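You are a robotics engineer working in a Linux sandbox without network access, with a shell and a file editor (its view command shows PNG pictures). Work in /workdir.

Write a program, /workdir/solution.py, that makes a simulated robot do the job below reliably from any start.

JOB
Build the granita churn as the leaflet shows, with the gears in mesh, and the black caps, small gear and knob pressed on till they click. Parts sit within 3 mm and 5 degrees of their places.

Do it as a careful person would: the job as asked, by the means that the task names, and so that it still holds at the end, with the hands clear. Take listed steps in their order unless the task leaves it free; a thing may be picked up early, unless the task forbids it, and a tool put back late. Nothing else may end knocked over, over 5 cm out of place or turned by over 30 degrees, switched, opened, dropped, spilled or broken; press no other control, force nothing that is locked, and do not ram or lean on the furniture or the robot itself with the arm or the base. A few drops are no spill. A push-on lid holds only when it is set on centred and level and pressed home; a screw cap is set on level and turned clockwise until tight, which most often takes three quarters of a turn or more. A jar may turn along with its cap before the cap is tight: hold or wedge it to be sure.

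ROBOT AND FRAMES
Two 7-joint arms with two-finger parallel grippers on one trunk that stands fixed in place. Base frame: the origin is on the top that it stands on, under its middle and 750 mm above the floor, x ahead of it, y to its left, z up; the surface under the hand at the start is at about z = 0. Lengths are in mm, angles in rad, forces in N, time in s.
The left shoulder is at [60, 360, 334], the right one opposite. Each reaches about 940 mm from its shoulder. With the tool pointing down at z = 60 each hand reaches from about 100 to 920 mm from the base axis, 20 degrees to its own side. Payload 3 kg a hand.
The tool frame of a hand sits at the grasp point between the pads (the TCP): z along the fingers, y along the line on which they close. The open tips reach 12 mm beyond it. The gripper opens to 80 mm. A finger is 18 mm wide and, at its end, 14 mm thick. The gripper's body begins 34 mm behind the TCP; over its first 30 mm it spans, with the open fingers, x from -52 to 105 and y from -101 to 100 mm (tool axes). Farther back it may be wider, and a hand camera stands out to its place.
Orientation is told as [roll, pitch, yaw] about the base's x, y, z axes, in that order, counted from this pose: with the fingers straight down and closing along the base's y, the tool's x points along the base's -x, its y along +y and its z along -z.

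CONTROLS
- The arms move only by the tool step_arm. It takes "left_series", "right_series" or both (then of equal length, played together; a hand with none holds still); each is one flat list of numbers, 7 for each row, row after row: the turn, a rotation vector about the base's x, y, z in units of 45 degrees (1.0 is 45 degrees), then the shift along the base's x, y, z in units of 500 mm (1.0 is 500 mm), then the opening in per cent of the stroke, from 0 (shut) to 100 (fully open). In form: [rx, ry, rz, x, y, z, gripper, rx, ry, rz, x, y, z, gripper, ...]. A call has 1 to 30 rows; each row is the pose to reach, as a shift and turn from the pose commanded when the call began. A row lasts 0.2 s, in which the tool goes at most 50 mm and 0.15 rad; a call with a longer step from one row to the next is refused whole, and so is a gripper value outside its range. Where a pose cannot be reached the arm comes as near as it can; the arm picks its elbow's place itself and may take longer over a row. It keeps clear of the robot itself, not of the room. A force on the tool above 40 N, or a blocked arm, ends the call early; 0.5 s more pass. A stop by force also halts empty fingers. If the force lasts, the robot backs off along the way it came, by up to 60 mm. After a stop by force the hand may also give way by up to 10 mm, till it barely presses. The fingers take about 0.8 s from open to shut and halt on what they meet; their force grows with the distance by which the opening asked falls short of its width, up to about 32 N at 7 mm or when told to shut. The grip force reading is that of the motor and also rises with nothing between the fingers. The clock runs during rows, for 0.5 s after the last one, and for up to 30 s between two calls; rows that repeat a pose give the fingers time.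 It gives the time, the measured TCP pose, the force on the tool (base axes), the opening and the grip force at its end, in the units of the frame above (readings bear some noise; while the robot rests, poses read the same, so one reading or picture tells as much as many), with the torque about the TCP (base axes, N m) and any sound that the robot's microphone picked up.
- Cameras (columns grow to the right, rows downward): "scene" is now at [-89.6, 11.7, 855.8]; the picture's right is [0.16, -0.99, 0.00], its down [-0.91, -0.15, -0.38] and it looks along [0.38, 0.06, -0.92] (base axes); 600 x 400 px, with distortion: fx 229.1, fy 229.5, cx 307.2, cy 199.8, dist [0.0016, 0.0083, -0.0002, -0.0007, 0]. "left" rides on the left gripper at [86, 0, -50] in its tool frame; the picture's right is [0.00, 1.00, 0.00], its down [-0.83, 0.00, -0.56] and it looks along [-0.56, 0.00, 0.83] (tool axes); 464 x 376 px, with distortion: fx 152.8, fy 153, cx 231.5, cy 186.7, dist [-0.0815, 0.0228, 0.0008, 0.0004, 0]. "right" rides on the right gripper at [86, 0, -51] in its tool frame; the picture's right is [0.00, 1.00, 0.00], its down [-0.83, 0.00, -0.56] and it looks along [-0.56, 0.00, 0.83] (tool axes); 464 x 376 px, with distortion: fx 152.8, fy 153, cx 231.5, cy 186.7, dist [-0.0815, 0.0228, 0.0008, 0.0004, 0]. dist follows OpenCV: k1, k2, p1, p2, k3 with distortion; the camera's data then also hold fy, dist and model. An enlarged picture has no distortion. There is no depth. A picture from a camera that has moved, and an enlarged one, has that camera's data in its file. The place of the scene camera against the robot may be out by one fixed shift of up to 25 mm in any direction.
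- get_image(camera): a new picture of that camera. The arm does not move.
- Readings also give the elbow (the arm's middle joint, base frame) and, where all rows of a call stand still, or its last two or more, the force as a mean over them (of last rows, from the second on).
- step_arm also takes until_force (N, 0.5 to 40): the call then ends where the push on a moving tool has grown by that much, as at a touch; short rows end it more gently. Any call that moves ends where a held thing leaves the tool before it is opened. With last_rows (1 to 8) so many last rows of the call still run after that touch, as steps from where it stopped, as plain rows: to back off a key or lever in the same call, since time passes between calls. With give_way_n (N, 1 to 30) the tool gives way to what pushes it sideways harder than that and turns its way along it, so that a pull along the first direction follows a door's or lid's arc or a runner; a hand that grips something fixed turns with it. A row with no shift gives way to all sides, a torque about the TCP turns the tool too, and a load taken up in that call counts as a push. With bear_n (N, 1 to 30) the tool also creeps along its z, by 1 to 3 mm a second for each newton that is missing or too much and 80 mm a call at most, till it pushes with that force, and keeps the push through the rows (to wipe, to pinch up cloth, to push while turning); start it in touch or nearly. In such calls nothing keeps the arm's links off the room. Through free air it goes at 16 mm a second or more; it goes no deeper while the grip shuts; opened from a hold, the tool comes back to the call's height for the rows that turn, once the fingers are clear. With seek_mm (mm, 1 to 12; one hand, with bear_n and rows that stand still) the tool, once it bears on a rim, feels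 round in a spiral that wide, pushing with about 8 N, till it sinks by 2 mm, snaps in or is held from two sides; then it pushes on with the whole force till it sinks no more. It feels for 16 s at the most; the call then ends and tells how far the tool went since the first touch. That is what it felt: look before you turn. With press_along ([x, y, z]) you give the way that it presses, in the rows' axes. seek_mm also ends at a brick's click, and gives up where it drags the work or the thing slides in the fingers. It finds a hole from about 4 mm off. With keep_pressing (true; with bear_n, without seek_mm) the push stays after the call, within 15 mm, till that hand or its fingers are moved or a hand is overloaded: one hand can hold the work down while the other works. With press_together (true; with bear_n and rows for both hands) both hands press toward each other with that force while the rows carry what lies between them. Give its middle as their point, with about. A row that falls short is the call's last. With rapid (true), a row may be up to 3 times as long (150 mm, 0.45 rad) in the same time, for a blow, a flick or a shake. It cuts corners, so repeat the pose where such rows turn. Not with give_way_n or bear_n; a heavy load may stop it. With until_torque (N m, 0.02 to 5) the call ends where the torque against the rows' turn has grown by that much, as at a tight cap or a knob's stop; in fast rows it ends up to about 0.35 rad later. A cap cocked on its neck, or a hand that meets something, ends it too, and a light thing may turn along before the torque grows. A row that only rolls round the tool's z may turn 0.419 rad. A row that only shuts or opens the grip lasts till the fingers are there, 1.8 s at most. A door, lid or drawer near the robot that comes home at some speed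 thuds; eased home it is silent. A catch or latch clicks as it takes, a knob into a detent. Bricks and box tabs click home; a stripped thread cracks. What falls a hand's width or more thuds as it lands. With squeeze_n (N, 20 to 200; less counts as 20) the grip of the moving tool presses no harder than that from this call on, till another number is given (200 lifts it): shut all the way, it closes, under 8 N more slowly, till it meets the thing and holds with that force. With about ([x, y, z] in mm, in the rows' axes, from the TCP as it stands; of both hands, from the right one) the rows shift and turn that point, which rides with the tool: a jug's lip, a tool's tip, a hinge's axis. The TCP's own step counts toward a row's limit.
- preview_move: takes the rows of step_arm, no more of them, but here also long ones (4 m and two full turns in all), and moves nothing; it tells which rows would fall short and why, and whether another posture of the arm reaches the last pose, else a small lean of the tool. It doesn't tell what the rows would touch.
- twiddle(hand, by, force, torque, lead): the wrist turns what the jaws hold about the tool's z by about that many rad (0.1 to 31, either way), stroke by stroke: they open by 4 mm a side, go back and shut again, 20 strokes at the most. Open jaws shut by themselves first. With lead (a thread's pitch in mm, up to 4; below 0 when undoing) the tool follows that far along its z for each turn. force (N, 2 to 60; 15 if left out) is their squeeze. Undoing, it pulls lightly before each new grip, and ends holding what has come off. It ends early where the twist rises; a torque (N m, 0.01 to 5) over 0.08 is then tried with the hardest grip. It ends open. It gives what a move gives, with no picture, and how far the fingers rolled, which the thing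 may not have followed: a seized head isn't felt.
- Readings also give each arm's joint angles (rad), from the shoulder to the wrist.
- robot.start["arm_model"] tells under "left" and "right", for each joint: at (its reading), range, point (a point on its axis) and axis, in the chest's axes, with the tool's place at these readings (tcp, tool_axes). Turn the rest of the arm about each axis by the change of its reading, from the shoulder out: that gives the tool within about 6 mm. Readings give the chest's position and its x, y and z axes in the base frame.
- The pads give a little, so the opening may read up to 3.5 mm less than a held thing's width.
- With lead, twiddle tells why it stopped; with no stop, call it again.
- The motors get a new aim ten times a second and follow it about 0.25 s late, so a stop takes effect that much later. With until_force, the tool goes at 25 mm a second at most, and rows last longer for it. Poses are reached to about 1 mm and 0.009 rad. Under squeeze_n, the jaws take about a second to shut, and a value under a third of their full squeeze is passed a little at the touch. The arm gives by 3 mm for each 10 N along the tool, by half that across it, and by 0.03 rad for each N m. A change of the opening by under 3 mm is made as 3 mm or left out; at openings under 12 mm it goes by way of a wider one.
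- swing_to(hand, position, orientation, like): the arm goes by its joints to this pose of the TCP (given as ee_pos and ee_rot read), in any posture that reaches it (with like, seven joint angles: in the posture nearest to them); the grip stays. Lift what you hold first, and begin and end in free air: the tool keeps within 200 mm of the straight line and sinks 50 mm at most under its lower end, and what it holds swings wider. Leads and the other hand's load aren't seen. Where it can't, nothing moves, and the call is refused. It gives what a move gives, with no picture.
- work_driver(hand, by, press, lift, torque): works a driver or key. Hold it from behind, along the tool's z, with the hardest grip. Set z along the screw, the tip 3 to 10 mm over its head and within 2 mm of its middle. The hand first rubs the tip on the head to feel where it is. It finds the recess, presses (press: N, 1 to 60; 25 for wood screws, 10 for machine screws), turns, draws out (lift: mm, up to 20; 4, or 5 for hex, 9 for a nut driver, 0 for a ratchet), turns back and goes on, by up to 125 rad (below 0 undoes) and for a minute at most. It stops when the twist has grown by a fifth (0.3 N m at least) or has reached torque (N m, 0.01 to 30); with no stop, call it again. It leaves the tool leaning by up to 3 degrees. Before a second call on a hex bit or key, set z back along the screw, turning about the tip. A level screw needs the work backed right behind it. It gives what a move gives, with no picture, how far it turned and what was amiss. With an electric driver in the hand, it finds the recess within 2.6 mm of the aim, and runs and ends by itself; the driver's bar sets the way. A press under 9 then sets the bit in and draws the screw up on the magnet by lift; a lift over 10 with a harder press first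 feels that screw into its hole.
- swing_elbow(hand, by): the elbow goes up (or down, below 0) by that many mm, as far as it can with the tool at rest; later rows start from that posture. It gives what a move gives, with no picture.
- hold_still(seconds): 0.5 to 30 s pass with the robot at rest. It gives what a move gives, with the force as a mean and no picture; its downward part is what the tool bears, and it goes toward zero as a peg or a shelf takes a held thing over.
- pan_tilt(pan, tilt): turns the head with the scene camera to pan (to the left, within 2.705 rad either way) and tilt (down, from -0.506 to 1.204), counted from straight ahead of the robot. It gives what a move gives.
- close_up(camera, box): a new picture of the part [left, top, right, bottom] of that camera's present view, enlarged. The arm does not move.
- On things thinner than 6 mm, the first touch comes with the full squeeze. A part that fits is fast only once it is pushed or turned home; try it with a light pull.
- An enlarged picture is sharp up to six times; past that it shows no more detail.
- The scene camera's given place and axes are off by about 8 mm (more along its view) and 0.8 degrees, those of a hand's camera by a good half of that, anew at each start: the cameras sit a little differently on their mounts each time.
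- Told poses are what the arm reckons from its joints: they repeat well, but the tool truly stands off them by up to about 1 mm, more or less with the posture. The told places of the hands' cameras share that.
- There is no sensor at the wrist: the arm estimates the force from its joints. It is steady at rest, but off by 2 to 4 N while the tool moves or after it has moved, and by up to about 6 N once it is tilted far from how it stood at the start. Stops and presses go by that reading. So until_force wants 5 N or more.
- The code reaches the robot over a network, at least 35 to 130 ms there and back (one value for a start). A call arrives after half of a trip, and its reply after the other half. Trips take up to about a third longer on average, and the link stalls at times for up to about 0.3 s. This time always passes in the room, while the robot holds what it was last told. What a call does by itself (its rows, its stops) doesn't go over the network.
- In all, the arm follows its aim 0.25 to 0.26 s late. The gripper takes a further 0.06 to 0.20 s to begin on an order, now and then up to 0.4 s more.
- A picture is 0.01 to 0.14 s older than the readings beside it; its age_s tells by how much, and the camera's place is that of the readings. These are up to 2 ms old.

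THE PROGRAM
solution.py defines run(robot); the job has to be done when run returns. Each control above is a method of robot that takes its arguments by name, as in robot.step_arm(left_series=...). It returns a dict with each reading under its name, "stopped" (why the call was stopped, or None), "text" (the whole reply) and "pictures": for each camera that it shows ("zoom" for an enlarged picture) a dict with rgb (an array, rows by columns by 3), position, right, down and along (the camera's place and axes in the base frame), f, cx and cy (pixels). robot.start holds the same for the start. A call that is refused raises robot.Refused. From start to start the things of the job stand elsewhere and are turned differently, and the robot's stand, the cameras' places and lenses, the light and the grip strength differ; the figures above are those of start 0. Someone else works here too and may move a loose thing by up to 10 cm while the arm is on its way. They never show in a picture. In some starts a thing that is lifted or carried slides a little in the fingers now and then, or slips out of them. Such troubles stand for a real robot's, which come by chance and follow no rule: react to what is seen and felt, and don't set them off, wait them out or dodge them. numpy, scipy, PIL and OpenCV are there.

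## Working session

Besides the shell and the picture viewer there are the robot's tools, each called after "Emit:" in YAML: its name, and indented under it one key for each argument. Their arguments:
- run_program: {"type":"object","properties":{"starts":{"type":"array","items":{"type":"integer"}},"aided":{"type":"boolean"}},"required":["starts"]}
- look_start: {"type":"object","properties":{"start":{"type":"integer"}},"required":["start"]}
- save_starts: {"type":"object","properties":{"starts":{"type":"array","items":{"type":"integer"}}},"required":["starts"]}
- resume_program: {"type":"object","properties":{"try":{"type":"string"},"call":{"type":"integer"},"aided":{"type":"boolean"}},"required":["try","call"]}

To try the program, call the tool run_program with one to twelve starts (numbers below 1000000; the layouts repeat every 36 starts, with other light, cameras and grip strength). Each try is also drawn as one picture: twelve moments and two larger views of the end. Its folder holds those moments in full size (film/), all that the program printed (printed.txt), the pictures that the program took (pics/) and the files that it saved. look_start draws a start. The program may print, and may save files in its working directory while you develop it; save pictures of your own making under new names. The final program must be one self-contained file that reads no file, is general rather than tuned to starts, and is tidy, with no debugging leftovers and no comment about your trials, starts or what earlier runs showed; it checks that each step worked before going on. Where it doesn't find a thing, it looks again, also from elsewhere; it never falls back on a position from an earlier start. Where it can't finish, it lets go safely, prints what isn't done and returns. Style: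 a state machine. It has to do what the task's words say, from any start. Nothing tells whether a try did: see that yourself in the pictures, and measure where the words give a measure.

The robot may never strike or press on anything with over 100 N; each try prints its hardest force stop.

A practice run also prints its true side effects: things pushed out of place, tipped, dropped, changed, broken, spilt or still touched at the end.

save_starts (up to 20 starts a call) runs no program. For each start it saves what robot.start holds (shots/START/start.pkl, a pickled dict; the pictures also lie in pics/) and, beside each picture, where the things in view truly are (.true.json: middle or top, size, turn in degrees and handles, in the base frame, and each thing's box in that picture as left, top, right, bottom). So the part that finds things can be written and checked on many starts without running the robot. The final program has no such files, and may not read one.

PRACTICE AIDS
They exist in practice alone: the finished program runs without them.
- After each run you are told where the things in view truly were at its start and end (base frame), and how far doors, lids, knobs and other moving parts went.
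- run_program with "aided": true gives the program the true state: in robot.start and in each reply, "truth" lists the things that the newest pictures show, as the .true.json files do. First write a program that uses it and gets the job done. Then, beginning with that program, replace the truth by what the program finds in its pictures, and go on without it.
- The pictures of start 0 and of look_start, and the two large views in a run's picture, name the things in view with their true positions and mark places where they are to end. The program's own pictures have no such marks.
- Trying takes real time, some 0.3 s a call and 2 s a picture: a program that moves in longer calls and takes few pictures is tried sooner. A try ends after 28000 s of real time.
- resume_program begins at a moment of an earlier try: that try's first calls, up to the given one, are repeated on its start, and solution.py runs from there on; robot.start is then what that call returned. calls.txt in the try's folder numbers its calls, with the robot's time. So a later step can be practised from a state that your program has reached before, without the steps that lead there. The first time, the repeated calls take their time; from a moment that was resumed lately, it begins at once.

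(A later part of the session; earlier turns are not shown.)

```bash
cd /workdir && ls runs/066_start362 runs/066_start438; tail -n 30 runs/066_start362/calls.txt | cut -c1-200; cat dev/debug.py; cat dev/stub.py; cat dev/resume.txt
```

```text
runs/066_start362:
calls.txt
film
film.png
pics
printed.txt
solution.py

runs/066_start438:
calls.txt
film
film.png
pics
printed.txt
solution.py
557 731.2 s close_up
558 735.1 s swing_to
559 735.2 s preview_move
560 735.3 s close_up
561 736.6 s step_arm
562 741.0 s step_arm
563 741.1 s close_up
564 743.0 s step_arm
565 744.0 s step_arm
566 745.7 s step_arm
567 745.8 s close_up
568 747.1 s step_arm
569 748.5 s step_arm
570 749.7 s step_arm
571 750.8 s step_arm
572 752.4 s swing_to
573 752.5 s close_up
574 755.0 s swing_to
575 755.1 s close_up
576 759.1 s swing_to
577 759.3 s close_up
578 761.3 s swing_to
579 761.5 s close_up
580 763.9 s swing_to
581 764.0 s close_up
582 768.1 s swing_to
583 768.2 s close_up
584 799.4 s step_arm
585 801.2 s swing_to
586 802.9 s swing_to
"""Development wrapper: logs, overlays and checkpoints around the state machine."""
import sys,os,time,glob,pickle,traceback,copy
sys.path.insert(0,'/workdir/dev')
import lib
from lib import *
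import ctypes
cv2.setNumThreads(1)
    for _n in ('openblas_set_num_threads','openblas_set_num_threads64_','scipy_openblas_set_num_threads64_','scipy_openblas_set_num_threads'):
        try: getattr(ctypes.CDLL(_l),_n)(1)
        except AttributeError: pass
import warnings;warnings.filterwarnings('ignore',message='Gimbal')
np.set_printoptions(precision=2,suppress=True,linewidth=200)
STATES='replan start_search inspect trim_margins make_room tug centre retake resume seek route push_home rise survey find_stand calibrate map_bench choose approach grasp carry insert lower release check press recover give_up finish set_down seek_part seek_stand review redo'.split()
LOG=[];G={'n':0,'clock':0,'state':'','truth':[]}
def log(*a):
    with open('log.txt','a') as f: print(f"{G['clock']:6.1f}",*a,file=f)
def p6(T): return np.r_[origin(T),np.degrees(Rotation.from_matrix(T[:3,:3]).as_euler('xyz'))].round(2)
def short(t):
    t=str(t or '');i=t.find('; the commanded pose');return (t[:i] if i>0 else t)[:260].replace('the force on the tool changed by as much as was asked','TOUCH')
def true_near(part):
    m=(part.skin.min(0)+part.skin.max(0))/2
    t=[x for x in G['truth'] if 'centre' in x]
    if t:
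        x=min(t,key=lambda x:norm(np.array(x['centre'])-m));return f"mine {m.round(1)} true {x['centre']} yaw {x['yaw']} tilt {x['tilt']} z {x['foot_top_z']}"
    return ''
SEEN={}
def track(truth):
    c=G.get('churn');held=c and c.plan and c.hand.held_gap and c.part
    for t in truth:
        if 'centre' not in t: continue
        p=np.array(t['centre']);old=SEEN.setdefault(t['name'],[])
        if held and norm(p-(held.skin.min(0)+held.skin.max(0))/2)<12 and p[2]>held.shape.skin[:,2].max()/2+3:
            e=p-(held.skin.min(0)+held.skin.max(0))/2
            if norm(e)>2.2 or abs(t['tilt']-np.degrees(tilt_of(held.pose)))>2.5: log('     HELD off',t['name'],e.round(1),'tilt',t['tilt'],round(np.degrees(tilt_of(held.pose))))
            continue
        if not any(norm(p-q)<3 for q,_ in old):
            if G['state'] not in('survey',) : log('     NEW',t['name'],t['centre'],t['yaw'],t['tilt'],'was',[q.astype(int).tolist() for q,_ in old][-4:] if len(old)<7 else '')
            old.append((p,t))
class Proxy:
    def __init__(s,r): s._r=r;s.start=r.start;s.Refused=r.Refused
    def __getattr__(s,name):
        f=getattr(s._r,name)
        def call(**k):
            if time.time()-T0>1500: raise Watchdog()
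            try: r=f(**k)
            except s.Refused as e: log('   REFUSED',name,str(e)[:200],np.round(k.get('position',0)),np.round(k.get('like',0),2));raise
            G['n']+=1
            if 'clock' in r: G['clock']=r['clock']
            if r.get('truth') and name in('get_image','close_up'): G['truth']=r['truth'];track(r['truth'])
            if name in('step_arm','swing_to','hold_still'):
                h=k.get('hand') or ('left' if 'left_series' in k else 'right')
                ser=k.get(h+'_series');opt={a:b for a,b in k.items() if a not in(h+'_series','hand','position','orientation','like')}
                extra={a:b for a,b in r.items() if not a.startswith(('left_','right_','chest','head','truth','text','pictures','clock','stopped','left joints allow','right joints allow'))}
                log('  ',name[:5],h[0],(len(ser)//7,(np.array(ser[-4:-1])*500).round(1).tolist(),round(ser[-1]*.8)) if ser else '',opt or '','->',r[h+'_ee_pos'],'F',r[h+'_force'],'gap',r[h+'_finger_gap'],short(r['stopped']),extra or '')
            elif name=='preview_move' and 'every row' not in r['text']: log('   preview',r['text'][:300])
            return r
        return call
def save(view,items,text):
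    os.makedirs('dbg',exist_ok=True)
    cv2.imwrite(f"dbg/{G['clock']:06.1f}_{len(os.listdir('dbg')):03d}_{G['state']}.jpg",overlay(view,items,text=text),[cv2.IMWRITE_JPEG_QUALITY,92])
_fit=lib.fit
def fit_(shape,pose,views,freedom,*a,**k):
    p,s=_fit(shape,pose,views,freedom,*a,**k)
    if sys._getframe(1).f_code.co_name not in('settle','refined'):
        d=inverse(pose)@p;log('     fit',sys._getframe(1).f_code.co_name,p6(d),round(s,2))
        for v in views[:2]: save(v,[(shape,p)],f"{G['clock']:.0f} {G['state']} {s:.2f}")
    return p,s
lib.fit=fit_
_settle=lib.settle
def settle_(rest,spot,views,span=8.0,turned=True):
    p,m=_settle(rest,spot,views,span,turned)
    if sys._getframe(1).f_code.co_name=='sight_loose':
        log('     settle',p6(inverse(spot)@p)[[0,1,5]],'at',p6(p)[[0,1,5]],round(m,2));save(views[0],[(rest.shape,p)],f"{G['clock']:.0f} {G['state']} {m:.2f}")
    return p,m
lib.settle=settle_
_cand=lib.candidates
def cand_(rests,views,count):
    kind=next(k for k in KINDS.values() if rests[0] is k.rests[0])
    f=_cand(rests,views,count);log('     cand',kind.name,[(round(float(m),2),kind.rests.index(r),p6(s)[[0,1,5]].round().astype(int).tolist()) for m,r,s in f[:count+2+2*(len(rests)>1)]]);return f
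lib.candidates=cand_
_id=lib.identify
def id_(lead,views):
    kind=lead.kind;m,r,s=_id(lead,views);log('     identify',kind.name,len(views),round(m,2),r and (kind.rests.index(r.plain),'PROPPED' if r is not r.plain else '',p6(s@r.pose)),r and true_near(Part(kind,r,s))[:120])
    if r:
        for v in views: save(v,[(r.shape,s)],f"{G['clock']:.0f} id {m:.2f}")
    return m,r,s
_any=lib.anyhow
def any_(kind,*a):
    m,r,s=_any(kind,*a);log('     anyhow',round(m,2),kind.rests.index(r.plain),'PROPPED' if r is not r.plain else '',p6(s@r.pose));return m,r,s
lib.anyhow=any_
lib.identify=id_
KINDS={k.name:k for k in vars(lib).values() if isinstance(k,Kind)}
TRUNK=Trunk([(60,-360,334),(60,360,334)])
class P(pickle.Pickler):
    def persistent_id(s,o):
        if isinstance(o,Proxy): return 'robot'
        if isinstance(o,View): return 'none'
        if isinstance(o,Trunk): return 'trunk'
        if isinstance(o,Kind): return ('kind',o.name)
        if isinstance(o,(Rest,Shape)):
            for k in KINDS.values():
                if o is k.shape: return ('shape',k.name)
                for i,r in enumerate(k.rests):
                    if o is r: return ('rest',k.name,i)
            if o is G['churn'].trunk.shape: return 'trunk'
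class U(pickle.Unpickler):
    def persistent_load(s,i):
        if i=='robot': return s.robot
        if i=='none': return None
        if i=='trunk': return TRUNK
        k=KINDS[i[1]];return k if i[0]=='kind' else k.shape if i[0]=='shape' else k.rests[i[2]]
def wrapstate(name):
    f=getattr(Churn,name)
    def g(self):
        G['state']=name;G['churn']=self;t=time.process_time()
        log('STATE',name,len(self.built),self.part.kind.name if self.plan else '','calls',G['n'])
        if name in('choose','insert','lower','check','carry','recover','seek') and self.parts[1:] and not G.get('offline'):
            os.makedirs('ck',exist_ok=True);failed,self.failed=self.failed,self.failed and self.failed.__name__
            with open(f"ck/{G['n']:04d}_{name}.pkl",'wb') as o: P(o).dump((G['n'],G['clock'],name,self))
            self.failed=failed
        if name=='choose' and not G.get('offline') and open('/workdir/dev/mode.txt').read().strip()=='survey': return None
        if name=='map_bench' and not G.get('offline'):
            with open('views.pkl','wb') as o: pickle.dump([[(dict(rgb=v.rgb,f=v.f,cx=v.centre[0],cy=v.centre[1]),v.pose,v.tool,v.wood) for v in vs] for vs in (self.close_views,self.wide_views)]+[SEEN],o)
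        try: r=f(self)
        except (Trouble,self.robot.Refused) as e: log('TROUBLE',e);raise
        if name in('choose','route') and self.plan and r in(self.approach,self.carry):
            pl=self.plan;log('     plan',self.part.kind.name,pl.hand.name,'cost',round(pl.cost,2),'grasp',round(pl.grasp.width),round(pl.grasp.cost,1),'fetch',round(pl.fetch.cost,2),p6(pl.fetch.poses[2]@POINTING_DOWN).round(),'bring',round(pl.bring.cost,2),p6(pl.bring.poses[2]@POINTING_DOWN).round(),'cpu',round(time.process_time()-t,1))
        if name=='calibrate': log('     stand',p6(self.stand.pose),[p6(h.correction) for h in self.hands],'walls',self.walls)
        if name=='check': log('     local',self.part.kind.name,p6(self.part.local),'merit',G.get('merit'),true_near(self.part)[:230])
        if name=='map_bench':
            from data import cloud_pic
            cv2.imwrite('cloud.png',cloud_pic(np.vstack([self.clutter[:,:3]]+[p.skin for p in self.parts])))
            for p in self.parts:
                m=(p.skin.min(0)+p.skin.max(0))/2;d=[(round(norm(m-q)),n) for n,l in SEEN.items() for q,_ in l]
                if d and min(d)[0]>6: log('     MISPLACED',p.kind.name,m.round(),min(d))
            if len(self.parts)<14: log('     MISSING',14-len(self.parts))
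        return r
    g.__name__=name;setattr(Churn,name,g)
_sb=Churn.sight_built
def sb_(self):
    m=_sb(self);G['merit']=round(m,2);return m
Churn.sight_built=sb_
_ec=lib.edge_count
def ec_(*a):
    n=_ec(*a);log('     edges',n);return n
lib.edge_count=ec_
for n in STATES:
    if hasattr(Churn,n): wrapstate(n)
_carry=Churn.carry
def carry_(self):
    drops=G.setdefault('drops',[] if G.get('offline') else open('/workdir/dev/drops.txt').read().strip().split(','))
    if self.part.kind.name in drops and self.retreat and self.hand.pose[2,3]<self.retreat[0]-3:
        drops.remove(self.part.kind.name);hand=self.hand;dice=np.random.default_rng(int(abs(hand.pose[0,3])*1000))
        hand.slide(Z*dice.uniform(70,110),turning=np.r_[dice.normal(size=2)*.12,0]);log('FORCED DROP',self.part.kind.name)
        hand.unload();hand.opening=min(80,self.plan.grasp.width+12);hand.slide(np.r_[dice.normal(size=2)*12,30],pace=15)
        raise Lost('forced drop')
    return _carry(self)
carry_.__name__='carry';Churn.carry=carry_
T0=time.time()
class Watchdog(Exception): pass
def run(robot):
    robot=Proxy(robot);t=time.time()
    try:
        if robot.start.get('clock',1)==0 and 'arm_model' in robot.start: Churn(robot).run()
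        else:
            u=U(open(open('/workdir/dev/resume.txt').read().strip(),'rb'));u.robot=robot
            G['n'],G['clock'],name,c=u.load();print('resumed',G['clock'],robot.start.get('clock'))
            c.failed=c.failed and getattr(c,c.failed);c.close_views=[];c.traces=c.traces if isinstance(c.traces,dict) else collections.defaultdict(list,{c.step.kind.name:c.traces})
            first=getattr(c,name);c.rise=first;c.run()
    except Exception: traceback.print_exc(file=sys.stdout,limit=-4)
    import resource;print('real',round(time.time()-t),'cpu',round(time.process_time()),'MB',resource.getrusage(0).ru_maxrss//1024)
import sys; sys.path.insert(0,'/workdir/dev')
from debug import run
/workdir/runs/060_start318/ck/0506_seek.pkl
```

```bash
cd /workdir && ls runs/066_start362/pics | wc -l; ls runs/066_start362/pics | head -20; ls runs/066_start362/pics | tail -8; cat runs/066_start362/pics/$(ls runs/066_start362/pics | grep json | sed -n 6p); head -70 runs/066_start362/calls.txt | tr '\n' ';'; cat dev/off.py dev/plan.py
```

```text
388
000_left.json
000_left.png
000_right.json
000_right.png
000_scene.json
000_scene.png
007_zoom.json
007_zoom.png
008_right.json
008_right.png
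010_zoom.json
010_zoom.png
011_right.json
011_right.png
014_zoom.json
014_zoom.png
015_right.json
015_right.png
017_zoom.json
017_zoom.png
624_zoom.json
624_zoom.png
626_zoom.json
626_zoom.png
629_zoom.json
629_zoom.png
631_zoom.json
631_zoom.png
{"position": [340.2, -769.3, 442.7], "right": [0.0003, 1.0, -0.0012], "down": [0.827, 0.0004, 0.5622], "along": [0.5622, -0.0012, -0.8269], "f": 251.2, "cx": 231.3, "cy": 332.2, "age_s": 0.023}1 0.9 s step_arm;2 2.0 s step_arm;3 4.4 s swing_to;4 6.0 s swing_to;5 8.7 s swing_to;6 8.9 s close_up;7 9.0 s get_image;8 10.7 s swing_to;9 10.8 s close_up;10 11.0 s get_image;11 13.5 s swing_to;12 13.7 s close_up;13 13.8 s get_image;14 16.2 s swing_to;15 16.3 s close_up;16 16.4 s get_image;17 19.2 s swing_to;18 19.4 s close_up;19 19.5 s get_image;20 21.4 s swing_to;21 21.6 s close_up;22 21.7 s get_image;23 23.3 s swing_to;24 23.4 s close_up;25 23.6 s get_image;26 25.6 s swing_to;27 25.7 s close_up;28 25.9 s get_image;29 27.4 s swing_to;30 27.6 s close_up;31 27.7 s get_image;32 29.9 s swing_to;33 32.0 s swing_to;34 34.6 s swing_to;35 36.5 s swing_to;36 36.6 s close_up;37 36.7 s get_image;38 38.7 s swing_to;39 38.8 s close_up;40 38.9 s get_image;41 40.9 s swing_to;42 41.0 s close_up;43 41.2 s get_image;44 42.7 s swing_to;45 42.9 s close_up;46 43.0 s get_image;47 44.8 s swing_to;48 44.9 s close_up;49 45.1 s get_image;50 48.8 s swing_to;51 51.1 s swing_to;52 51.2 s close_up;53 53.0 s swing_to;54 54.7 s swing_to;55 54.9 s close_up;56 57.1 s swing_to;57 59.4 s swing_to;58 59.6 s close_up;59 61.4 s swing_to;60 61.5 s close_up;61 64.1 s swing_to;62 64.3 s close_up;63 66.5 s swing_to;64 68.9 s swing_to;65 71.3 s swing_to;66 73.6 s swing_to;67 73.8 s close_up;68 76.2 s swing_to;69 76.3 s close_up;70 79.4 s swing_to;import sys,os
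sys.path.insert(0,'/workdir/dev')
os.makedirs('/tmp/off',exist_ok=True)
from debug import *
import debug
class Fake:
    start=None
    class Refused(Exception): pass
G['offline']=True
def load(path):
    u=U(open(path,'rb'));u.robot=Proxy(Fake)
    n,clock,name,c=u.load();os.chdir('/tmp/off');return c
"""Offline: plan the whole job from a survey checkpoint."""
from off import *
def whole(path,verbose=False,fell=None):
    c=load(path);c.setbacks=0;c.leads,c.decoys,c.traces=[],[],collections.defaultdict(list);c.close_views=[];c.trunk=TRUNK;out=[];t0=time.process_time();q={h.name:c.parks[h.name] for h in c.hands};n=0
    while len(c.built)<13 and n<24+20*bool(fell):
        n+=1;t=time.process_time()
        if fell: fell(c,out)
        try: r=c.choose()
        except Trouble as e: out.append(f'FAIL {e}');break
        if r==c.make_room:
            try:
                if c.make_room()==c.trim_margins: c.trim_margins()
            except Trouble as e:
                out.append(f'TRIM {c.step.kind.name} {time.process_time()-t:.0f}s')
                if c.setbacks>=18: break
                continue
            pl=c.plan;way=origin(pl.bring.poses[2])-origin(pl.fetch.poses[2]);th=c.part.holder or c.part;th.local=shift(*way)@th.spot@(pl.grasp.swing if th is c.part else np.eye(4))@th.rest.pose
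            out.append(f'TUG {th.kind.name} {way.round()[:2]} by {c.part.kind.name} {c.hand.name[0]} g{pl.grasp.cost:.1f} c{pl.cost:.1f} {time.process_time()-t:.0f}s');continue
        if r!=c.approach: out.append('MISSING '+c.step.kind.name);break
        pl=c.plan;h=pl.hand;part=pl.part;room=c.room(h);flag=''
        if not next(room.routes(h.arm,q[h.name],pl.fetch.posture,np.zeros((0,4))),None): flag+=' NOROUTE1'
        hold=inverse(pl.bring.poses[2])@pl.target;load_=as_balls(thinned(carry(hold,part.shape.skin),20),12.)
        if not next(c.room(h,without=part).routes(h.arm,pl.fetch.posture,pl.bring.posture,load_),None): flag+=' NOROUTE2'
        if flag: c.barred.append((h.name,(pl.fetch if '1' in flag else pl.bring).poses[-1]))
        else:
            q={k:c.parks[k] for k in q};q[h.name]=pl.bring.posture
            if on_bench(part.kind,pl.target): rest=min(part.kind.rests,key=lambda e:norm(e.pose[2,:3]-pl.target[2,:3]));part.lay(rest,pl.target@inverse(rest.pose))
            else: part.attach(c.stand,pl.target);c.built.append(part);c.barred=[]
        t=time.process_time()-t;lean=np.degrees(np.arccos(-pl.fetch.poses[2][2,2].clip(-1,1)));lean2=np.degrees(np.arccos(-pl.bring.poses[2][2,2].clip(-1,1)))
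        if verbose or flag or part.rest is not part.kind.rests[0] or on_bench(part.kind,pl.target) or pl.cost>4 or part.kind is KNOB or t>10:
            out.append(f"{part.kind.name[:9]}{'>b'+str(part.kind.rests.index(part.rest)) if on_bench(part.kind,pl.target) else ''} {h.name[0]} c{pl.cost:.1f} g{pl.grasp.cost:.1f} w{pl.grasp.width:.0f}{f' skew{skew_of(pl.grasp):.2f}' if skew_of(pl.grasp)>.01 else ''} l{lean:.0f}/{lean2:.0f} {t:.0f}s{flag}")
    return c,out,time.process_time()-t0
if __name__=='__main__':
    for d in sys.argv[1:]:
        f=glob.glob(f'/workdir/dev/lay/{d}.pkl') or sorted(glob.glob(f'/workdir/runs/{d}/ck/*choose*')) or glob.glob(f'/workdir/dev/hard/{d[1:]}.pkl');d=d.lstrip('@')
        if not f: print(d,'no checkpoint');continue
        c,out,t=whole(f[0])
        if len(c.built)<13:
            c.failed=None
            with open(f'/workdir/dev/hard/{d}.pkl','wb') as o: P(o).dump((0,0,'choose',c))
        print(d,f'{t:.0f}s',' | '.join(out),flush=True)
```

```bash
cd /workdir && cat src/h_survey.py
```

```text
# ---------------------------------------------------------------- finding the parts on the bench

LIKELY, FOUND, SURE = 0.28, 0.45, 0.75  # merits


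def paint_map(views, paint, level):
    """For each cell of the bench, the share of the views that show the paint at that height over it."""
    points = np.concatenate([BENCH, np.full(BENCH.shape[:2] + (1,), level)], -1)
    total, count = np.zeros((2,) + BENCH.shape[:2], np.float32)
    for view in views:
        pixels = view.project(points)
        seen = view.contains(pixels)
        total[seen] += sample(view.likeness(paint), pixels[seen])
        count += seen
    return total / (count + 0.5)


def proposals(rest, views, count):
    """The likeliest poses of a part, judged by its paint alone."""
    share = paint_map(views, rest.shape.paint, rest.level)
    yaws = np.arange(0, rest.alike, 0.2 if rest.radius < 60 else 0.1) if rest.alike > 1 else [0.0]
    scores = np.array([rest.response(share, yaw) for yaw in yaws])
    best, poses = scores.max(0), []
    while len(poses) < count and best.max() > 0.08:
        cell = np.unravel_index(best.argmax(), best.shape)
        poses.append(standing(*BENCH[cell], 0, yaws[scores[:, cell[0], cell[1]].argmax()]))
        best[norm(BENCH - BENCH[cell]) < np.clip(1.3 * rest.radius, 20, 42)] = 0
    return poses


def merit(shape, pose, views):
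    """0 to 1: how well the two best views bear a pose out."""
    marks = sorted(support * np.sqrt(max(paint, 0)) * min(1.0, 1.5 * shown)
                   for support, paint, shown in (evidence(shape, pose, view) for view in views))
    return float(np.mean(marks[-2:])) if marks else 0.0


def settle(rest, spot, views, span=8.0, turned=True):
    """Fits a part that lies within `span` of a spot and may be `turned`; returns the true spot and its merit."""
    shape, middle = rest.shape, carry(spot, rest.shape.skin.mean(0))
    views = sorted((view for view in views if view.contains(view.project(middle), 8)),
                   key=lambda view: norm(origin(view.pose) - middle))[:4]
    if not views:
        return spot, 0.0
    freedom = np.array([span, span, 0, 0, 0, min(0.25, 1.2 * span / rest.radius) * (rest.alike > 1)])
    spot = fit(shape, search(shape, spot, views, freedom), views, freedom, (4, 3, 2, 2))[0]
    if turned and 0 < rest.alike < 1 and views[0].pixel_size(middle) < 0.8:
        freedom = np.array([1, 1, 0, 0, 0, rest.alike / 2])
        spot = fit(shape, search(shape, spot, views, freedom, 1.5), views, freedom, (3, 2, 2))[0]
    yaws = np.arange(0.0, rest.period - 0.01, rest.alike) if rest.period and turned else [0.0]
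    spots = [spot @ turn(Z * yaw) for yaw in yaws]
    if len(spots) == 2:
        spots[1] = fit(shape, search(shape, spots[1], views, freedom / 2), views, freedom, (4, 3, 2, 2))[0]
    merits = [merit(shape, each, views) for each in spots]
    return spots[np.argmax(merits)], max(merits)


def candidates(rests, views, count):
    """The (merit, rest, spot) at which a part may lie in one of the `rests`, the best first."""
    found = [(mark, rest, spot) for rest in rests
             for spot, mark in (settle(rest, guess, views) for guess in proposals(rest, views, count + 4))]
    return sorted(found, key=lambda each: -each[0])


def paint_poses(shape, views, near, reach):
    """A dozen poses, of any tilt and within `reach` of a point, that fill the space where all views show the paint.

    The shape's origin is in its middle. Many random poses each climb to a better one.
    """
    dice, count, radius = np.random.default_rng(0), 400, norm(shape.skin).max()
    pitch, low = max(min(5, radius / 10), reach / 45, 2), np.r_[near[:2] - reach - radius, 0]
    across, up = np.arange(0, 2 * (reach + radius), pitch), np.arange(0, 200, pitch)
    cells = low + np.stack(np.meshgrid(across, across, up, indexing='ij'), -1)
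    filled, seen = np.ones(cells.shape[:3]), 0
    for view in views:
        pixels = view.project(cells)
        filled *= np.where(view.contains(pixels), sample(cv2.blur(view.likeness(shape.paint), (5, 5)), pixels), 0.5)
        seen = seen + view.contains(pixels)
    filled = ndimage.gaussian_filter(filled ** (1.5 / len(views)) * (seen > 1), 0.7)
    cloud = dice.uniform(-1, 1, (6000, 3)) * (np.abs(shape.skin).max(0) + 18)
    apart = cKDTree(shape.skin).query(cloud)[0] * np.sign(shape.distance(cloud))
    inner = dice.choice(shape.skin, 70)
    outer = cloud[(min(6, radius / 4) < apart) & (apart < min(18, 0.7 * radius))][:90]

    def score(turns, places):
        within, around = (points @ turns.transpose(0, 2, 1) + places[:, None] for points in (inner, outer))
        paint = [ndimage.map_coordinates(filled, (each - low).T / pitch, order=1).mean(0) for each in (within, around)]
        return paint[0] - 0.6 * paint[1] + np.minimum(within[..., 2].min(1), 0) / 30

    odds = ndimage.gaussian_filter(filled, radius / 3 / pitch).ravel().astype(float) ** 3 + 1e-12
    places = dice.choice(cells.reshape(-1, 3), count, p=odds / odds.sum())
    turns, marks = Rotation.from_quat(dice.normal(size=(count, 4))).as_matrix(), np.full(count, -np.inf)
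    for size in np.geomspace(0.5, 0.04, 70):
        new_turns = Rotation.from_rotvec(dice.normal(0, size, (count, 3))).as_matrix() @ turns
        new_places = places + dice.normal(0, size * radius / 2, (count, 3))
        better = (new_marks := score(new_turns, new_places)) > marks
        turns[better], places[better], marks[better] = new_turns[better], new_places[better], new_marks[better]
    poses, skins = [], []
    for index in marks.argsort()[::-1]:
        pose = shift(*places[index])
        pose[:3, :3] = turns[index]
        if len(poses) < 12 and all(skin.query(carry(pose, inner))[0].max() > radius / 7 + 2 for skin in skins):
            poses.append(pose)
            skins.append(cKDTree(carry(pose, shape.skin)))
    return poses


def locate(kind, views, near, reach, guesses=()):
    """The merit and the pose of a part that lies anyhow within `reach` of a point; `guesses` are more poses to try."""
    last, dice = kind.rests[-1], np.random.default_rng(0)
    out = norm(kind.shape.skin[:, :2])
    bulk = kind.shape.skin[out > 0.7 * out.max(), 2]
    middle = shift(z=(bulk.min() + bulk.max()) / 2)
    shape, flips = last.shape.moved(inverse(last.pose @ middle)), [turn(axis * PI) for axis in (0 * Z, X, Y, Z)]
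    freedom = np.repeat([norm(shape.skin).max() / 3, 0.4], 3)
    widest = max(4, freedom[0] / 2 / np.mean([view.pixel_size(near) for view in views]))

    def refined(start, first_reach=widest):
        pose = fit(shape, start, views, freedom, np.geomspace(first_reach, 2, 6).round())[0]
        return merit(shape, pose, views), pose

    def edges_found(pose):
        return sum((evidence(shape, pose, view)[0] - 0.4) * edge_count(shape, pose, [view]) for view in views)

    starts = [guess @ middle for guess in guesses] + paint_poses(shape, views, near, reach)
    found = [refined(start @ flip) for start in starts for flip in flips[:2]]
    for attempt in range(45):
        found.sort(key=lambda each: -each[0])
        found.append(refined(nudged(found[attempt % 3][1], dice.normal(size=6) * freedom / dice.uniform(2, 6))))
    starts = [max(found, key=lambda each: each[0])[1] @ flip for flip in flips]
    if kind is LARGE_GEAR:
        starts = [crank_turned(start @ inverse(middle), views) @ middle for start in starts]
    mark, pose = max((refined(start, 4) for start in starts), key=lambda each: edges_found(each[1]))
    return mark, pose @ inverse(middle)


def anyhow(kind, views, near, reach, guesses=()):
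    """What locate() finds, as (merit, rest, spot); so free a fit has to earn more merit.

    A part that leans on something counts as lying rather than standing, so that it is taken from the open side.
    """
    mark, pose = locate(kind, views, near, reach, guesses)
    frames = [(rest, pose @ turn(Z * yaw) @ inverse(rest.pose))
              for rest in kind.rests for yaw in spins(kind.period or PI / 90)]
    rest, frame = min(frames, key=lambda each: tilt_of(each[1]) * (1.5 if each[0] is kind.rests[0] else 1))
    frame, spot = raised(frame, max(0, -frame[2, 3])), standing(*origin(frame)[:2], 0, yaw_of(frame))
    if np.abs(carry(frame, rest.shape.skin) - carry(spot, rest.shape.skin)).max() > 3:
        return mark - 0.1, rest.propped(inverse(spot) @ frame), spot
    spot, settled = settle(rest, spot, views, 3)
    return max(settled, mark - 0.1), rest, spot


def identify(lead, views):
    """The (merit, rest, spot) that best explains close views of what was taken for the part `lead`."""
    kind, near, found = lead.kind, lead.skin.mean(0), [(0.0, None, None)]
    for rest in kind.rests:
        turns = np.arange(0, rest.alike, 0.4) if rest.alike > 1 and rest.radius < 25 else [0.0]
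        for guess in proposals(rest, views, 2):
            if norm((origin(guess) - near)[:2]) < 10 + rest.radius:
                fits = [settle(rest, guess @ turn(Z * yaw), views) for yaw in turns]
                found += [(mark, rest, spot) for spot, mark in fits]
    if len(views) > 1 and max(each[0] for each in found) < SURE:
        found.append(anyhow(kind, views, near, 35, [lead.pose]))
    return max(found, key=lambda each: each[0])


def pin_mark(pose, view):
    """0 to 1: how well a view bears out the crank pin of a large gear in this pose."""
    points, normals, expected = visible_edges(CRANK_PIN, pose, view, 3.0)
    if len(points) < 8:
        return 0.0
    pixels, image = view.project(carry(pose, points)), view.blurred(1.0)
    edges = edge_strength(sample(image, pixels + normals) - sample(image, pixels - normals), expected).mean()
    return edges * (0.3 + sample(view.likeness(GREY), view.project(carry(pose, CRANK_PIN.skin))).mean())


def crank_turned(pose, views):
    """The large gear's pose after the turn that brings its crank pin to where the views show one."""
    yaws = wrap(np.arange(0, 2 * PI, 0.02))
    marks = np.array([np.mean([pin_mark(pose @ turn(Z * yaw), view) for view in views]) for yaw in yaws])
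    return pose @ turn(Z * yaws[np.argmax(marks - 0.1 * np.minimum(np.abs(yaws), 0.5))])


def overlap(a, b):
    return a.shape.distance(carry(inverse(a.pose), b.skin)).min() < -2


def badge_side(pose, views):
    """Above 0 if the stand's yellow badge shows on the pose's -y side, below 0 if on the other; 0 if unseen."""
    vote = 0.0
    for side, view in itertools.product((1, -1), views):
        points = carry(pose, [(x, -74 * side, 43 + z) for x in (-8, 0, 8) for z in (-8, 0, 8)])
        facing = unit(origin(view.pose) - points[4]) @ pose[:3, 1] * -side
        if facing > 0.15 and view.shows(points).all():
            yellow, teal = (sample(view.likeness(paint), view.project(points)).mean() for paint in (YELLOW, TEAL))
            vote += side * facing * (2 * yellow - teal)
    return vote


# ---------------------------------------------------------------- mapping everything else

def level_warp(view, z):
    """The homography from (x, y) at the height z to the view's pixels."""
    back = inverse(view.pose)
    return view.matrix() @ np.c_[back[:3, :2], back[:3, 2] * z + back[:3, 3]]


def raised_points(view, others):
    """Points that stand off the bench, found by sweeping a level upward till the views agree."""
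    def plain(each):
        tones = each.blurred(0.6) - (each.wood[0], 0, 0)
        return np.where(each.open[..., None], tones, 9).astype(np.float32)

    levels, size = np.arange(0, 300, 4.0), tuple(view.size)
    own, theirs = plain(view), [plain(other) for other in others]
    slopes = [cv2.blur(np.abs(cv2.Sobel(view.blurred(0.8), -1, *way)).sum(2), (5, 5)) for way in ((1, 0), (0, 1))]
    rows, columns = np.nonzero((np.minimum(*slopes) > 0.12) & (view.likeness(WOOD) < 0.5)
                               & ndimage.binary_erosion(view.open, iterations=3))
    costs = []
    for z in levels:
        back, each = np.linalg.inv(level_warp(view, z)), []
        for other, tones in zip(others, theirs):
            warped = cv2.warpPerspective(tones, level_warp(other, z) @ back, size,
                                         flags=cv2.INTER_LINEAR | cv2.WARP_INVERSE_MAP, borderValue=(9, 9, 9))
            change = np.minimum(cv2.transform(cv2.absdiff(warped, own), np.ones((1, 3))), 0.5)
            each.append(cv2.blur(change, (7, 7))[rows, columns])
        costs.append(np.sort(each, 0)[:2].mean(0))
    costs = np.array(costs)
    height, least = levels[costs.argmin(0)], costs.min(0)
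    rival = np.where(np.abs(levels[:, None] - height) > 15, costs, 1).min(0)
    sure = (least < 0.2) & (least < 0.75 * rival) & (height > 10) & (height < levels[-1])
    return view.on_level(np.c_[columns, rows][sure], height[sure, None])


def obstacle_points(views):
    """Points on whatever stands on the bench; each is borne out by two views."""
    clouds = []
    for view in views:
        others = sorted(views, key=lambda other: norm(origin(other.pose) - origin(view.pose)))[1:5]
        clouds.append(thinned(raised_points(view, others), 5.0))
    points = np.vstack(clouds)
    votes = sum(cKDTree(cloud).query_ball_point(points, 10.0, return_length=True) >= 3
                for cloud in clouds if len(cloud))
    return thinned(points[votes >= 2], 6.0)


def bench_limits(views):
    """How far the bench was seen to reach ahead and to the left; walls may begin there."""
    wooden = ndimage.binary_opening(paint_map(views, WOOD, 0) > 0.4, iterations=5)
    labels = ndimage.label(wooden)[0]
    return BENCH[labels == np.bincount(labels[wooden]).argmax()].max(0)


def apart_from(parts, points):
    """The points that do not lie over or beside one of the parts."""
    for part in parts:
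        sides = ConvexHull(part.skin[:, :2]).equations
        points = points[(points[:, :2] @ sides[:, :2].T + sides[:, 2]).max(1) > 14]
    return points


def clutter(points, parts):
    """Balls on the things that are not parts of the kit.

    The cameras miss thin upright pieces, so a low thing of some size is taken to be as tall as a pack,
    and anything that is well out of the hands' way as taller than the stand.
    """
    points = apart_from(parts, points)
    cells = np.round((points[:, :2] - BENCH[0, 0]) / 8).astype(int)
    keep = ((cells >= 0) & (cells < 250)).all(1)
    heights = np.zeros((250, 250))
    np.maximum.at(heights, tuple(cells[keep].T), points[keep, 2])
    labels, count = ndimage.label(ndimage.binary_dilation(heights > 0))
    kit, balls = cKDTree(np.vstack([part.skin[:, :2] for part in parts])), [np.zeros((0, 3))]
    for label in range(1, count + 1):
        footprint = ndimage.binary_erosion(ndimage.binary_fill_holes(labels == label))
        if footprint.sum() < 12:
            continue
        places, tops = BENCH[0, 0] + 8 * np.argwhere(footprint), heights[footprint]
        tops = np.maximum(tops, np.where(kit.query(places)[0] > 170, 210, 88 * (np.percentile(tops, 90) < 150)))
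        balls += [np.c_[places, tops * share] for share in np.linspace(1, 0.1, 9)]
    balls = np.vstack(balls)
    return as_balls(thinned(balls[balls[:, 2] > 0], 8.0), 6.0)
```

```bash
cd /workdir && cat src/e_arm.py
```

```text
# ---------------------------------------------------------------- the arms' geometry

UPPER_ARM, FOREARM, WRIST = np.array([82.5, 0, 316]), np.array([-82.5, 0, 384]), np.array([-88.0, 0, 207])
MAST_BALLS = np.array([(21 - 0.2 * z, 0, z, 22) for z in range(120, 800, 30)] + [(-110, 0, 850, 80)], float)
# Balls (x, y, z, radius) around each link of the right arm, in that link's frame.
LINK_BALLS = [np.array(balls, float) for balls in (
    [(0, 0, 110, 62), (0, 0, 190, 62), (30, 0, 265, 62), (82.5, 50, 316, 62), (82.5, -50, 316, 62)],
    [(-70, 0, 60, 62), (-82.5, 0, 130, 60), (-82.5, 0, 195, 58)],
    [(0, 55, -130, 45), (0, 75, -65, 42), (0, 60, 0, 60)],
    [(0, 0, 0, 56), (-88, 0, -35, 50), (-88, 0, 20, 50), (-88, 0, 75, 48)],
    [(0, y, -68, 40) for y in (-70, -25, 25, 70)] + [(90, 0, -68, 26), (-40, 0, -65, 28),
                                                     (0, 45, -12, 26), (0, -45, -12, 26), (0, 0, -10, 24)])]
UPPER_BALLS, HAND_BALLS = len(LINK_BALLS[0]), len(LINK_BALLS[-1])


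def about_z(angles):
    cos, sin, zero = np.cos(angles), np.sin(angles), np.zeros_like(angles)
    return np.stack([cos, -sin, zero, sin, cos, zero, zero, zero, zero + 1], -1).reshape(zero.shape + (3, 3))


def about_y(angles):
    cos, sin, zero = np.cos(angles), np.sin(angles), np.zeros_like(angles)
    return np.stack([cos, zero, sin, zero, zero + 1, zero, -sin, zero, cos], -1).reshape(zero.shape + (3, 3))


def ball_gaps(balls, others):
    """The least gap between each set of `balls` and the `others`."""
    apart = norm(balls[..., None, :3] - others[:, :3]) - balls[..., None, 3] - others[:, 3]
    return apart.min((-2, -1))


class Arm:
    """Kinematics of one arm; the left one is the mirror image of the right."""

    def __init__(self, model, chest):
        self.side = np.sign(model['axis'][0][2])
        self.signs = np.where(np.arange(7) % 2, 1.0, self.side)
        self.shoulder = np.add(model['point'][0], chest)
        self.limits = np.array(model['range'])
        x, y, top = self.shoulder
        self.column = np.array([(x, y, z, 66) for z in np.arange(40, top - 30, 50)]
                               + [(x, y, top, 90), (x - 80, y, 45, 85)])

    def links(self, joints):
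        """The (origin, axes) of the upper arm, elbow, forearm, wrist and tool."""
        q = np.moveaxis(np.asarray(joints, float) * self.signs, -1, 0)
        upper = about_z(q[0]) @ about_y(q[1]) @ about_z(q[2])
        lower = upper @ about_y(q[3])
        fore = lower @ about_z(q[4])
        hand = fore @ about_y(q[5])
        elbow = self.shoulder + upper @ UPPER_ARM
        wrist = elbow + lower @ FOREARM
        return [(self.shoulder + 0 * elbow, upper), (elbow, lower), (wrist, fore), (wrist, hand),
                (wrist + hand @ WRIST, hand @ about_z(q[6]))]

    def tool(self, joints):
        pose = np.eye(4)
        pose[:3, 3], pose[:3, :3] = self.links(joints)[-1]
        return pose

    def balls(self, joints, load=np.zeros((0, 4))):
        """Balls around the moving links, and around the `load` (tool frame), for each posture."""
        sets = []
        mirrored = [balls * (1, self.side, 1, 1) for balls in LINK_BALLS]
        for (place, axes), balls in zip(self.links(joints), mirrored[:-1] + [np.vstack([load, mirrored[-1]])]):
            centres = place[..., None, :] + balls[:, :3] @ np.swapaxes(axes, -1, -2)
            sets.append(np.concatenate([centres, np.broadcast_to(balls[:, 3:], centres.shape[:-1] + (1,))], -1))
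        return np.concatenate(sets, -2)

    def postures(self, pose, count=200):
        """The ways to reach a pose with the elbow more or less up, out of `count` angles of the last joint."""
        last = np.linspace(*self.limits[6], count + 2)[1:-1] * self.side
        hand = pose[:3, :3] @ about_z(-last)
        wrist = origin(pose) - self.shoulder - hand @ WRIST
        in_hand = np.einsum('nji,nj->ni', hand, wrist)
        a, b = norm(UPPER_ARM), norm(FOREARM)
        branches = []
        with np.errstate(invalid='ignore'):
            bend = (np.arccos(((wrist ** 2).sum(1) - a * a - b * b) / (2 * a * b))
                    + np.arctan2(UPPER_ARM[0], UPPER_ARM[2]) - np.arctan2(FOREARM[0], FOREARM[2]))
            in_lower = about_y(-bend) @ UPPER_ARM + FOREARM
            spread = np.arccos(in_lower[:, 2] / np.hypot(in_hand[:, 0], in_hand[:, 2]))
            for flip in (1, -1):
                nod = wrap(flip * spread - np.arctan2(in_hand[:, 0], in_hand[:, 2]) - 1.3) + 1.3
                in_fore = np.einsum('nij,nj->ni', about_y(nod), in_hand)
                twist = wrap(np.arctan2(0 * bend, in_lower[:, 0]) - np.arctan2(in_fore[:, 1], in_fore[:, 0]))
                upper = hand @ about_y(-nod) @ about_z(-twist) @ about_y(-bend)
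                for lean in (1, -1):
                    branches.append(np.stack([np.arctan2(lean * upper[:, 1, 2], lean * upper[:, 0, 2]),
                                              lean * np.arccos(np.clip(upper[:, 2, 2], -1, 1)),
                                              np.arctan2(lean * upper[:, 2, 1], -lean * upper[:, 2, 0]),
                                              bend, twist, nod, last], 1))
            joints = np.vstack(branches) * self.signs
            return joints[(self.slack(joints) > 0.03).all(1) & (np.abs(joints[:, 2]) < 1.4)]

    def slack(self, joints):
        """How far each joint is from its stops; a stretched elbow counts as at a stop."""
        low = np.where(np.arange(7) == 3, 0.62, self.limits[:, 0])
        return np.minimum(joints - low, self.limits[:, 1] - joints)


class Trunk:
    """The robot's fixed parts, and the fences that its own guard draws around each arm's foot and shoulder."""

    SHOULDER_FENCE = 135.0

    def __init__(self, shoulders, margin=4.0):
        self.shape, self.shoulders, self.axes = trunk_shape(shoulders), np.array(shoulders), np.array(shoulders)[:, :2]
        fences = [(x, y, z) + (FOOT_RADIUS + margin) * circle(120) for x, y in self.axes for z in range(4, 260, 5)]
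        outside = self.shape.skin[norm(self.shape.skin[:, None, :2] - self.axes).min(1) > FOOT_RADIUS + 2]
        self.balls = np.vstack([as_balls(outside, margin), as_balls(np.vstack(fences), 0.0)])

    def way_out(self, points):
        """The shift that takes points on the bench out from under the arms' feet."""
        nearest = min((points[:, None, :2] - self.axes).reshape(-1, 2), key=norm)
        return np.r_[unit(nearest) * max(FOOT_RADIUS + 7 - norm(nearest), 0), 0]


class Room:
    """What an arm has to keep clear of: small balls on things, the bench, the walls and the rest of the robot."""

    def __init__(self, things, walls, trunk, robot_balls):
        self.things = np.vstack([things, trunk.balls])
        self.walls, self.trunk, self.robot_balls = np.array(walls), trunk, robot_balls
        self.tree = cKDTree(self.things[:, :3], balanced_tree=False)

    def around_hand(self, pose, gap):
        """The room left around the gripper; the fingertips may come close to the bench."""
        corners = carry(pose, hand_corners(round(gap)))
        if corners[:8, 2].min() < 0.8:
            return -1.0
        room = min(30.0, corners[8:, 2].min(), (self.walls - corners[:, :2]).min(),
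                   norm(corners[:, None] - self.trunk.shoulders).min() - Trunk.SHOULDER_FENCE)
        near = self.things[self.tree.query_ball_point(carry(pose, Z * -55), 150)]
        local = carry(inverse(pose), near[:, :3])
        close = (np.abs(local[:, 0] - 28) < 115) & (local[:, 2] < 42)
        return (hand_shape(round(gap)).distance(local[close]) - near[close, 3]).min(initial=room)

    def around_points(self, points, with_trunk=True):
        apart, index = self.tree.query(points, eps=0.08, distance_upper_bound=130)
        apart = np.where(with_trunk | (index < len(self.things) - len(self.trunk.balls)), apart, np.inf)
        return apart - self.things[np.minimum(index, len(self.things) - 1), 3]

    def around_arm(self, arm, joints, load=np.zeros((0, 4)), with_hand=True):
        """The room left around the arm in each posture."""
        balls = arm.balls(joints, load)
        tested = balls if with_hand else balls[..., :-HAND_BALLS - len(load), :]
        room = np.min([self.around_points(tested[..., :3]), tested[..., 2], (self.walls - tested[..., :2]).min(-1)], 0)
        return np.min([(room - tested[..., 3]).min(-1), ball_gaps(tested, self.robot_balls),
                       ball_gaps(balls[..., UPPER_BALLS + 1:, :], arm.column) + 8], 0)

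    def around_trunk(self, points):
        return self.trunk.shape.distance(points).min()

    def best_posture(self, arm, poses, bound=np.inf):
        """The cost of the best way through `poses`, and its posture at the first; None if none is within `bound`."""
        chain = []
        for pose in reversed(poses):
            options = arm.postures(pose)
            if not len(options):
                return None
            chain.insert(0, options[norm(chain[0][:, None] - options).argmin(1)] if chain else options)
        joints = np.stack(chain, 1)
        joints = joints[np.abs(np.diff(joints, axis=1)).max((1, 2), initial=0) < 0.9]
        cost = (joints ** 2 @ (0.04, 0, 0.5, 0, 0.15, 0, 0)).max(1)
        cost += 6 * np.maximum(0.25 - arm.slack(joints), 0).sum(2).max(1)
        order = cost.argsort()[:min(40, (cost < bound).sum())]
        if not len(order):
            return None
        room = self.around_arm(arm, joints[order], with_hand=False).min(1)
        cost = np.where(room > 12, cost[order] + np.maximum(60 - room, 0) / 25, np.inf)
        return (cost.min(), joints[order[cost.argmin()], 0]) if cost.min() < bound else None

    def waypoints(self, arm, start, goal, load):
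        """Clear postures scattered around the straight way between two, with the hand hardly more tilted."""
        dice, count = np.random.default_rng(0), 1500
        shares = np.clip(dice.uniform(-0.3, 1.3, (count, 1)), 0, 1)
        scatter = dice.normal(size=(count, 7)) * dice.uniform(0.08, 0.6, (count, 1))
        scatter[:, 5] = 0.3 * scatter[:, 5] - scatter[:, 1] - scatter[:, 3]
        joints = np.vstack([start, goal, start + shares * (goal - start) + scatter * (1, 0.8, 0.6, 0.8, 0.4, 1, 1)])
        tilts = np.arccos(-arm.links(joints)[-1][1][:, 2, 2].clip(-1, 1))
        joints = joints[2:][(tilts[2:] < tilts[:2].max() + 0.45) & (arm.slack(joints[2:]) > 0.08).all(1)]
        return joints[self.around_arm(arm, joints, load) > 35][:130]

    def routes(self, arm, start, goal, load):
        """Yields clear ways between two postures as lists of postures, the shorter ones first."""
        ends = self.around_arm(arm, np.array([start, goal]), load)

        @functools.cache
        def clear(a, b):
            joints = np.linspace(nodes[a], nodes[b], 2 + int(np.abs(nodes[b] - nodes[a]).max() / 0.04))
            needed = np.min([np.full(len(joints), 25.0)] + [room - 4 + 25 * np.abs(joints - end)[:, :6].max(1)
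                                                            for end, room in zip((start, goal), ends)], 0)
            return (self.around_arm(arm, joints, load) > needed).all()

        nodes = np.array([start, goal])
        if clear(0, 1):
            yield [goal]
        nodes = np.vstack([nodes, self.waypoints(arm, start, goal, load)])
        lengths = norm((nodes[:, None] - nodes) * (1, 1, 0.7, 0.8, 0.5, 0.5, 0.3)) + 0.3
        lengths[0, 1] = np.inf
        for _ in range(900):
            before, way = dijkstra(lengths, indices=0, return_predecessors=True)[1], [1]
            while way[0] > 0:
                way.insert(0, before[way[0]])
            if way[0] < 0:
                return
            legs = list(zip(way, way[1:]))
            blocked = next((leg for leg in legs[:1] + legs[:0:-1] if not clear(*sorted(leg))), None)
            if blocked is None:
                yield list(nodes[way[1:]])
            lengths[blocked or legs[0]] = np.inf
```

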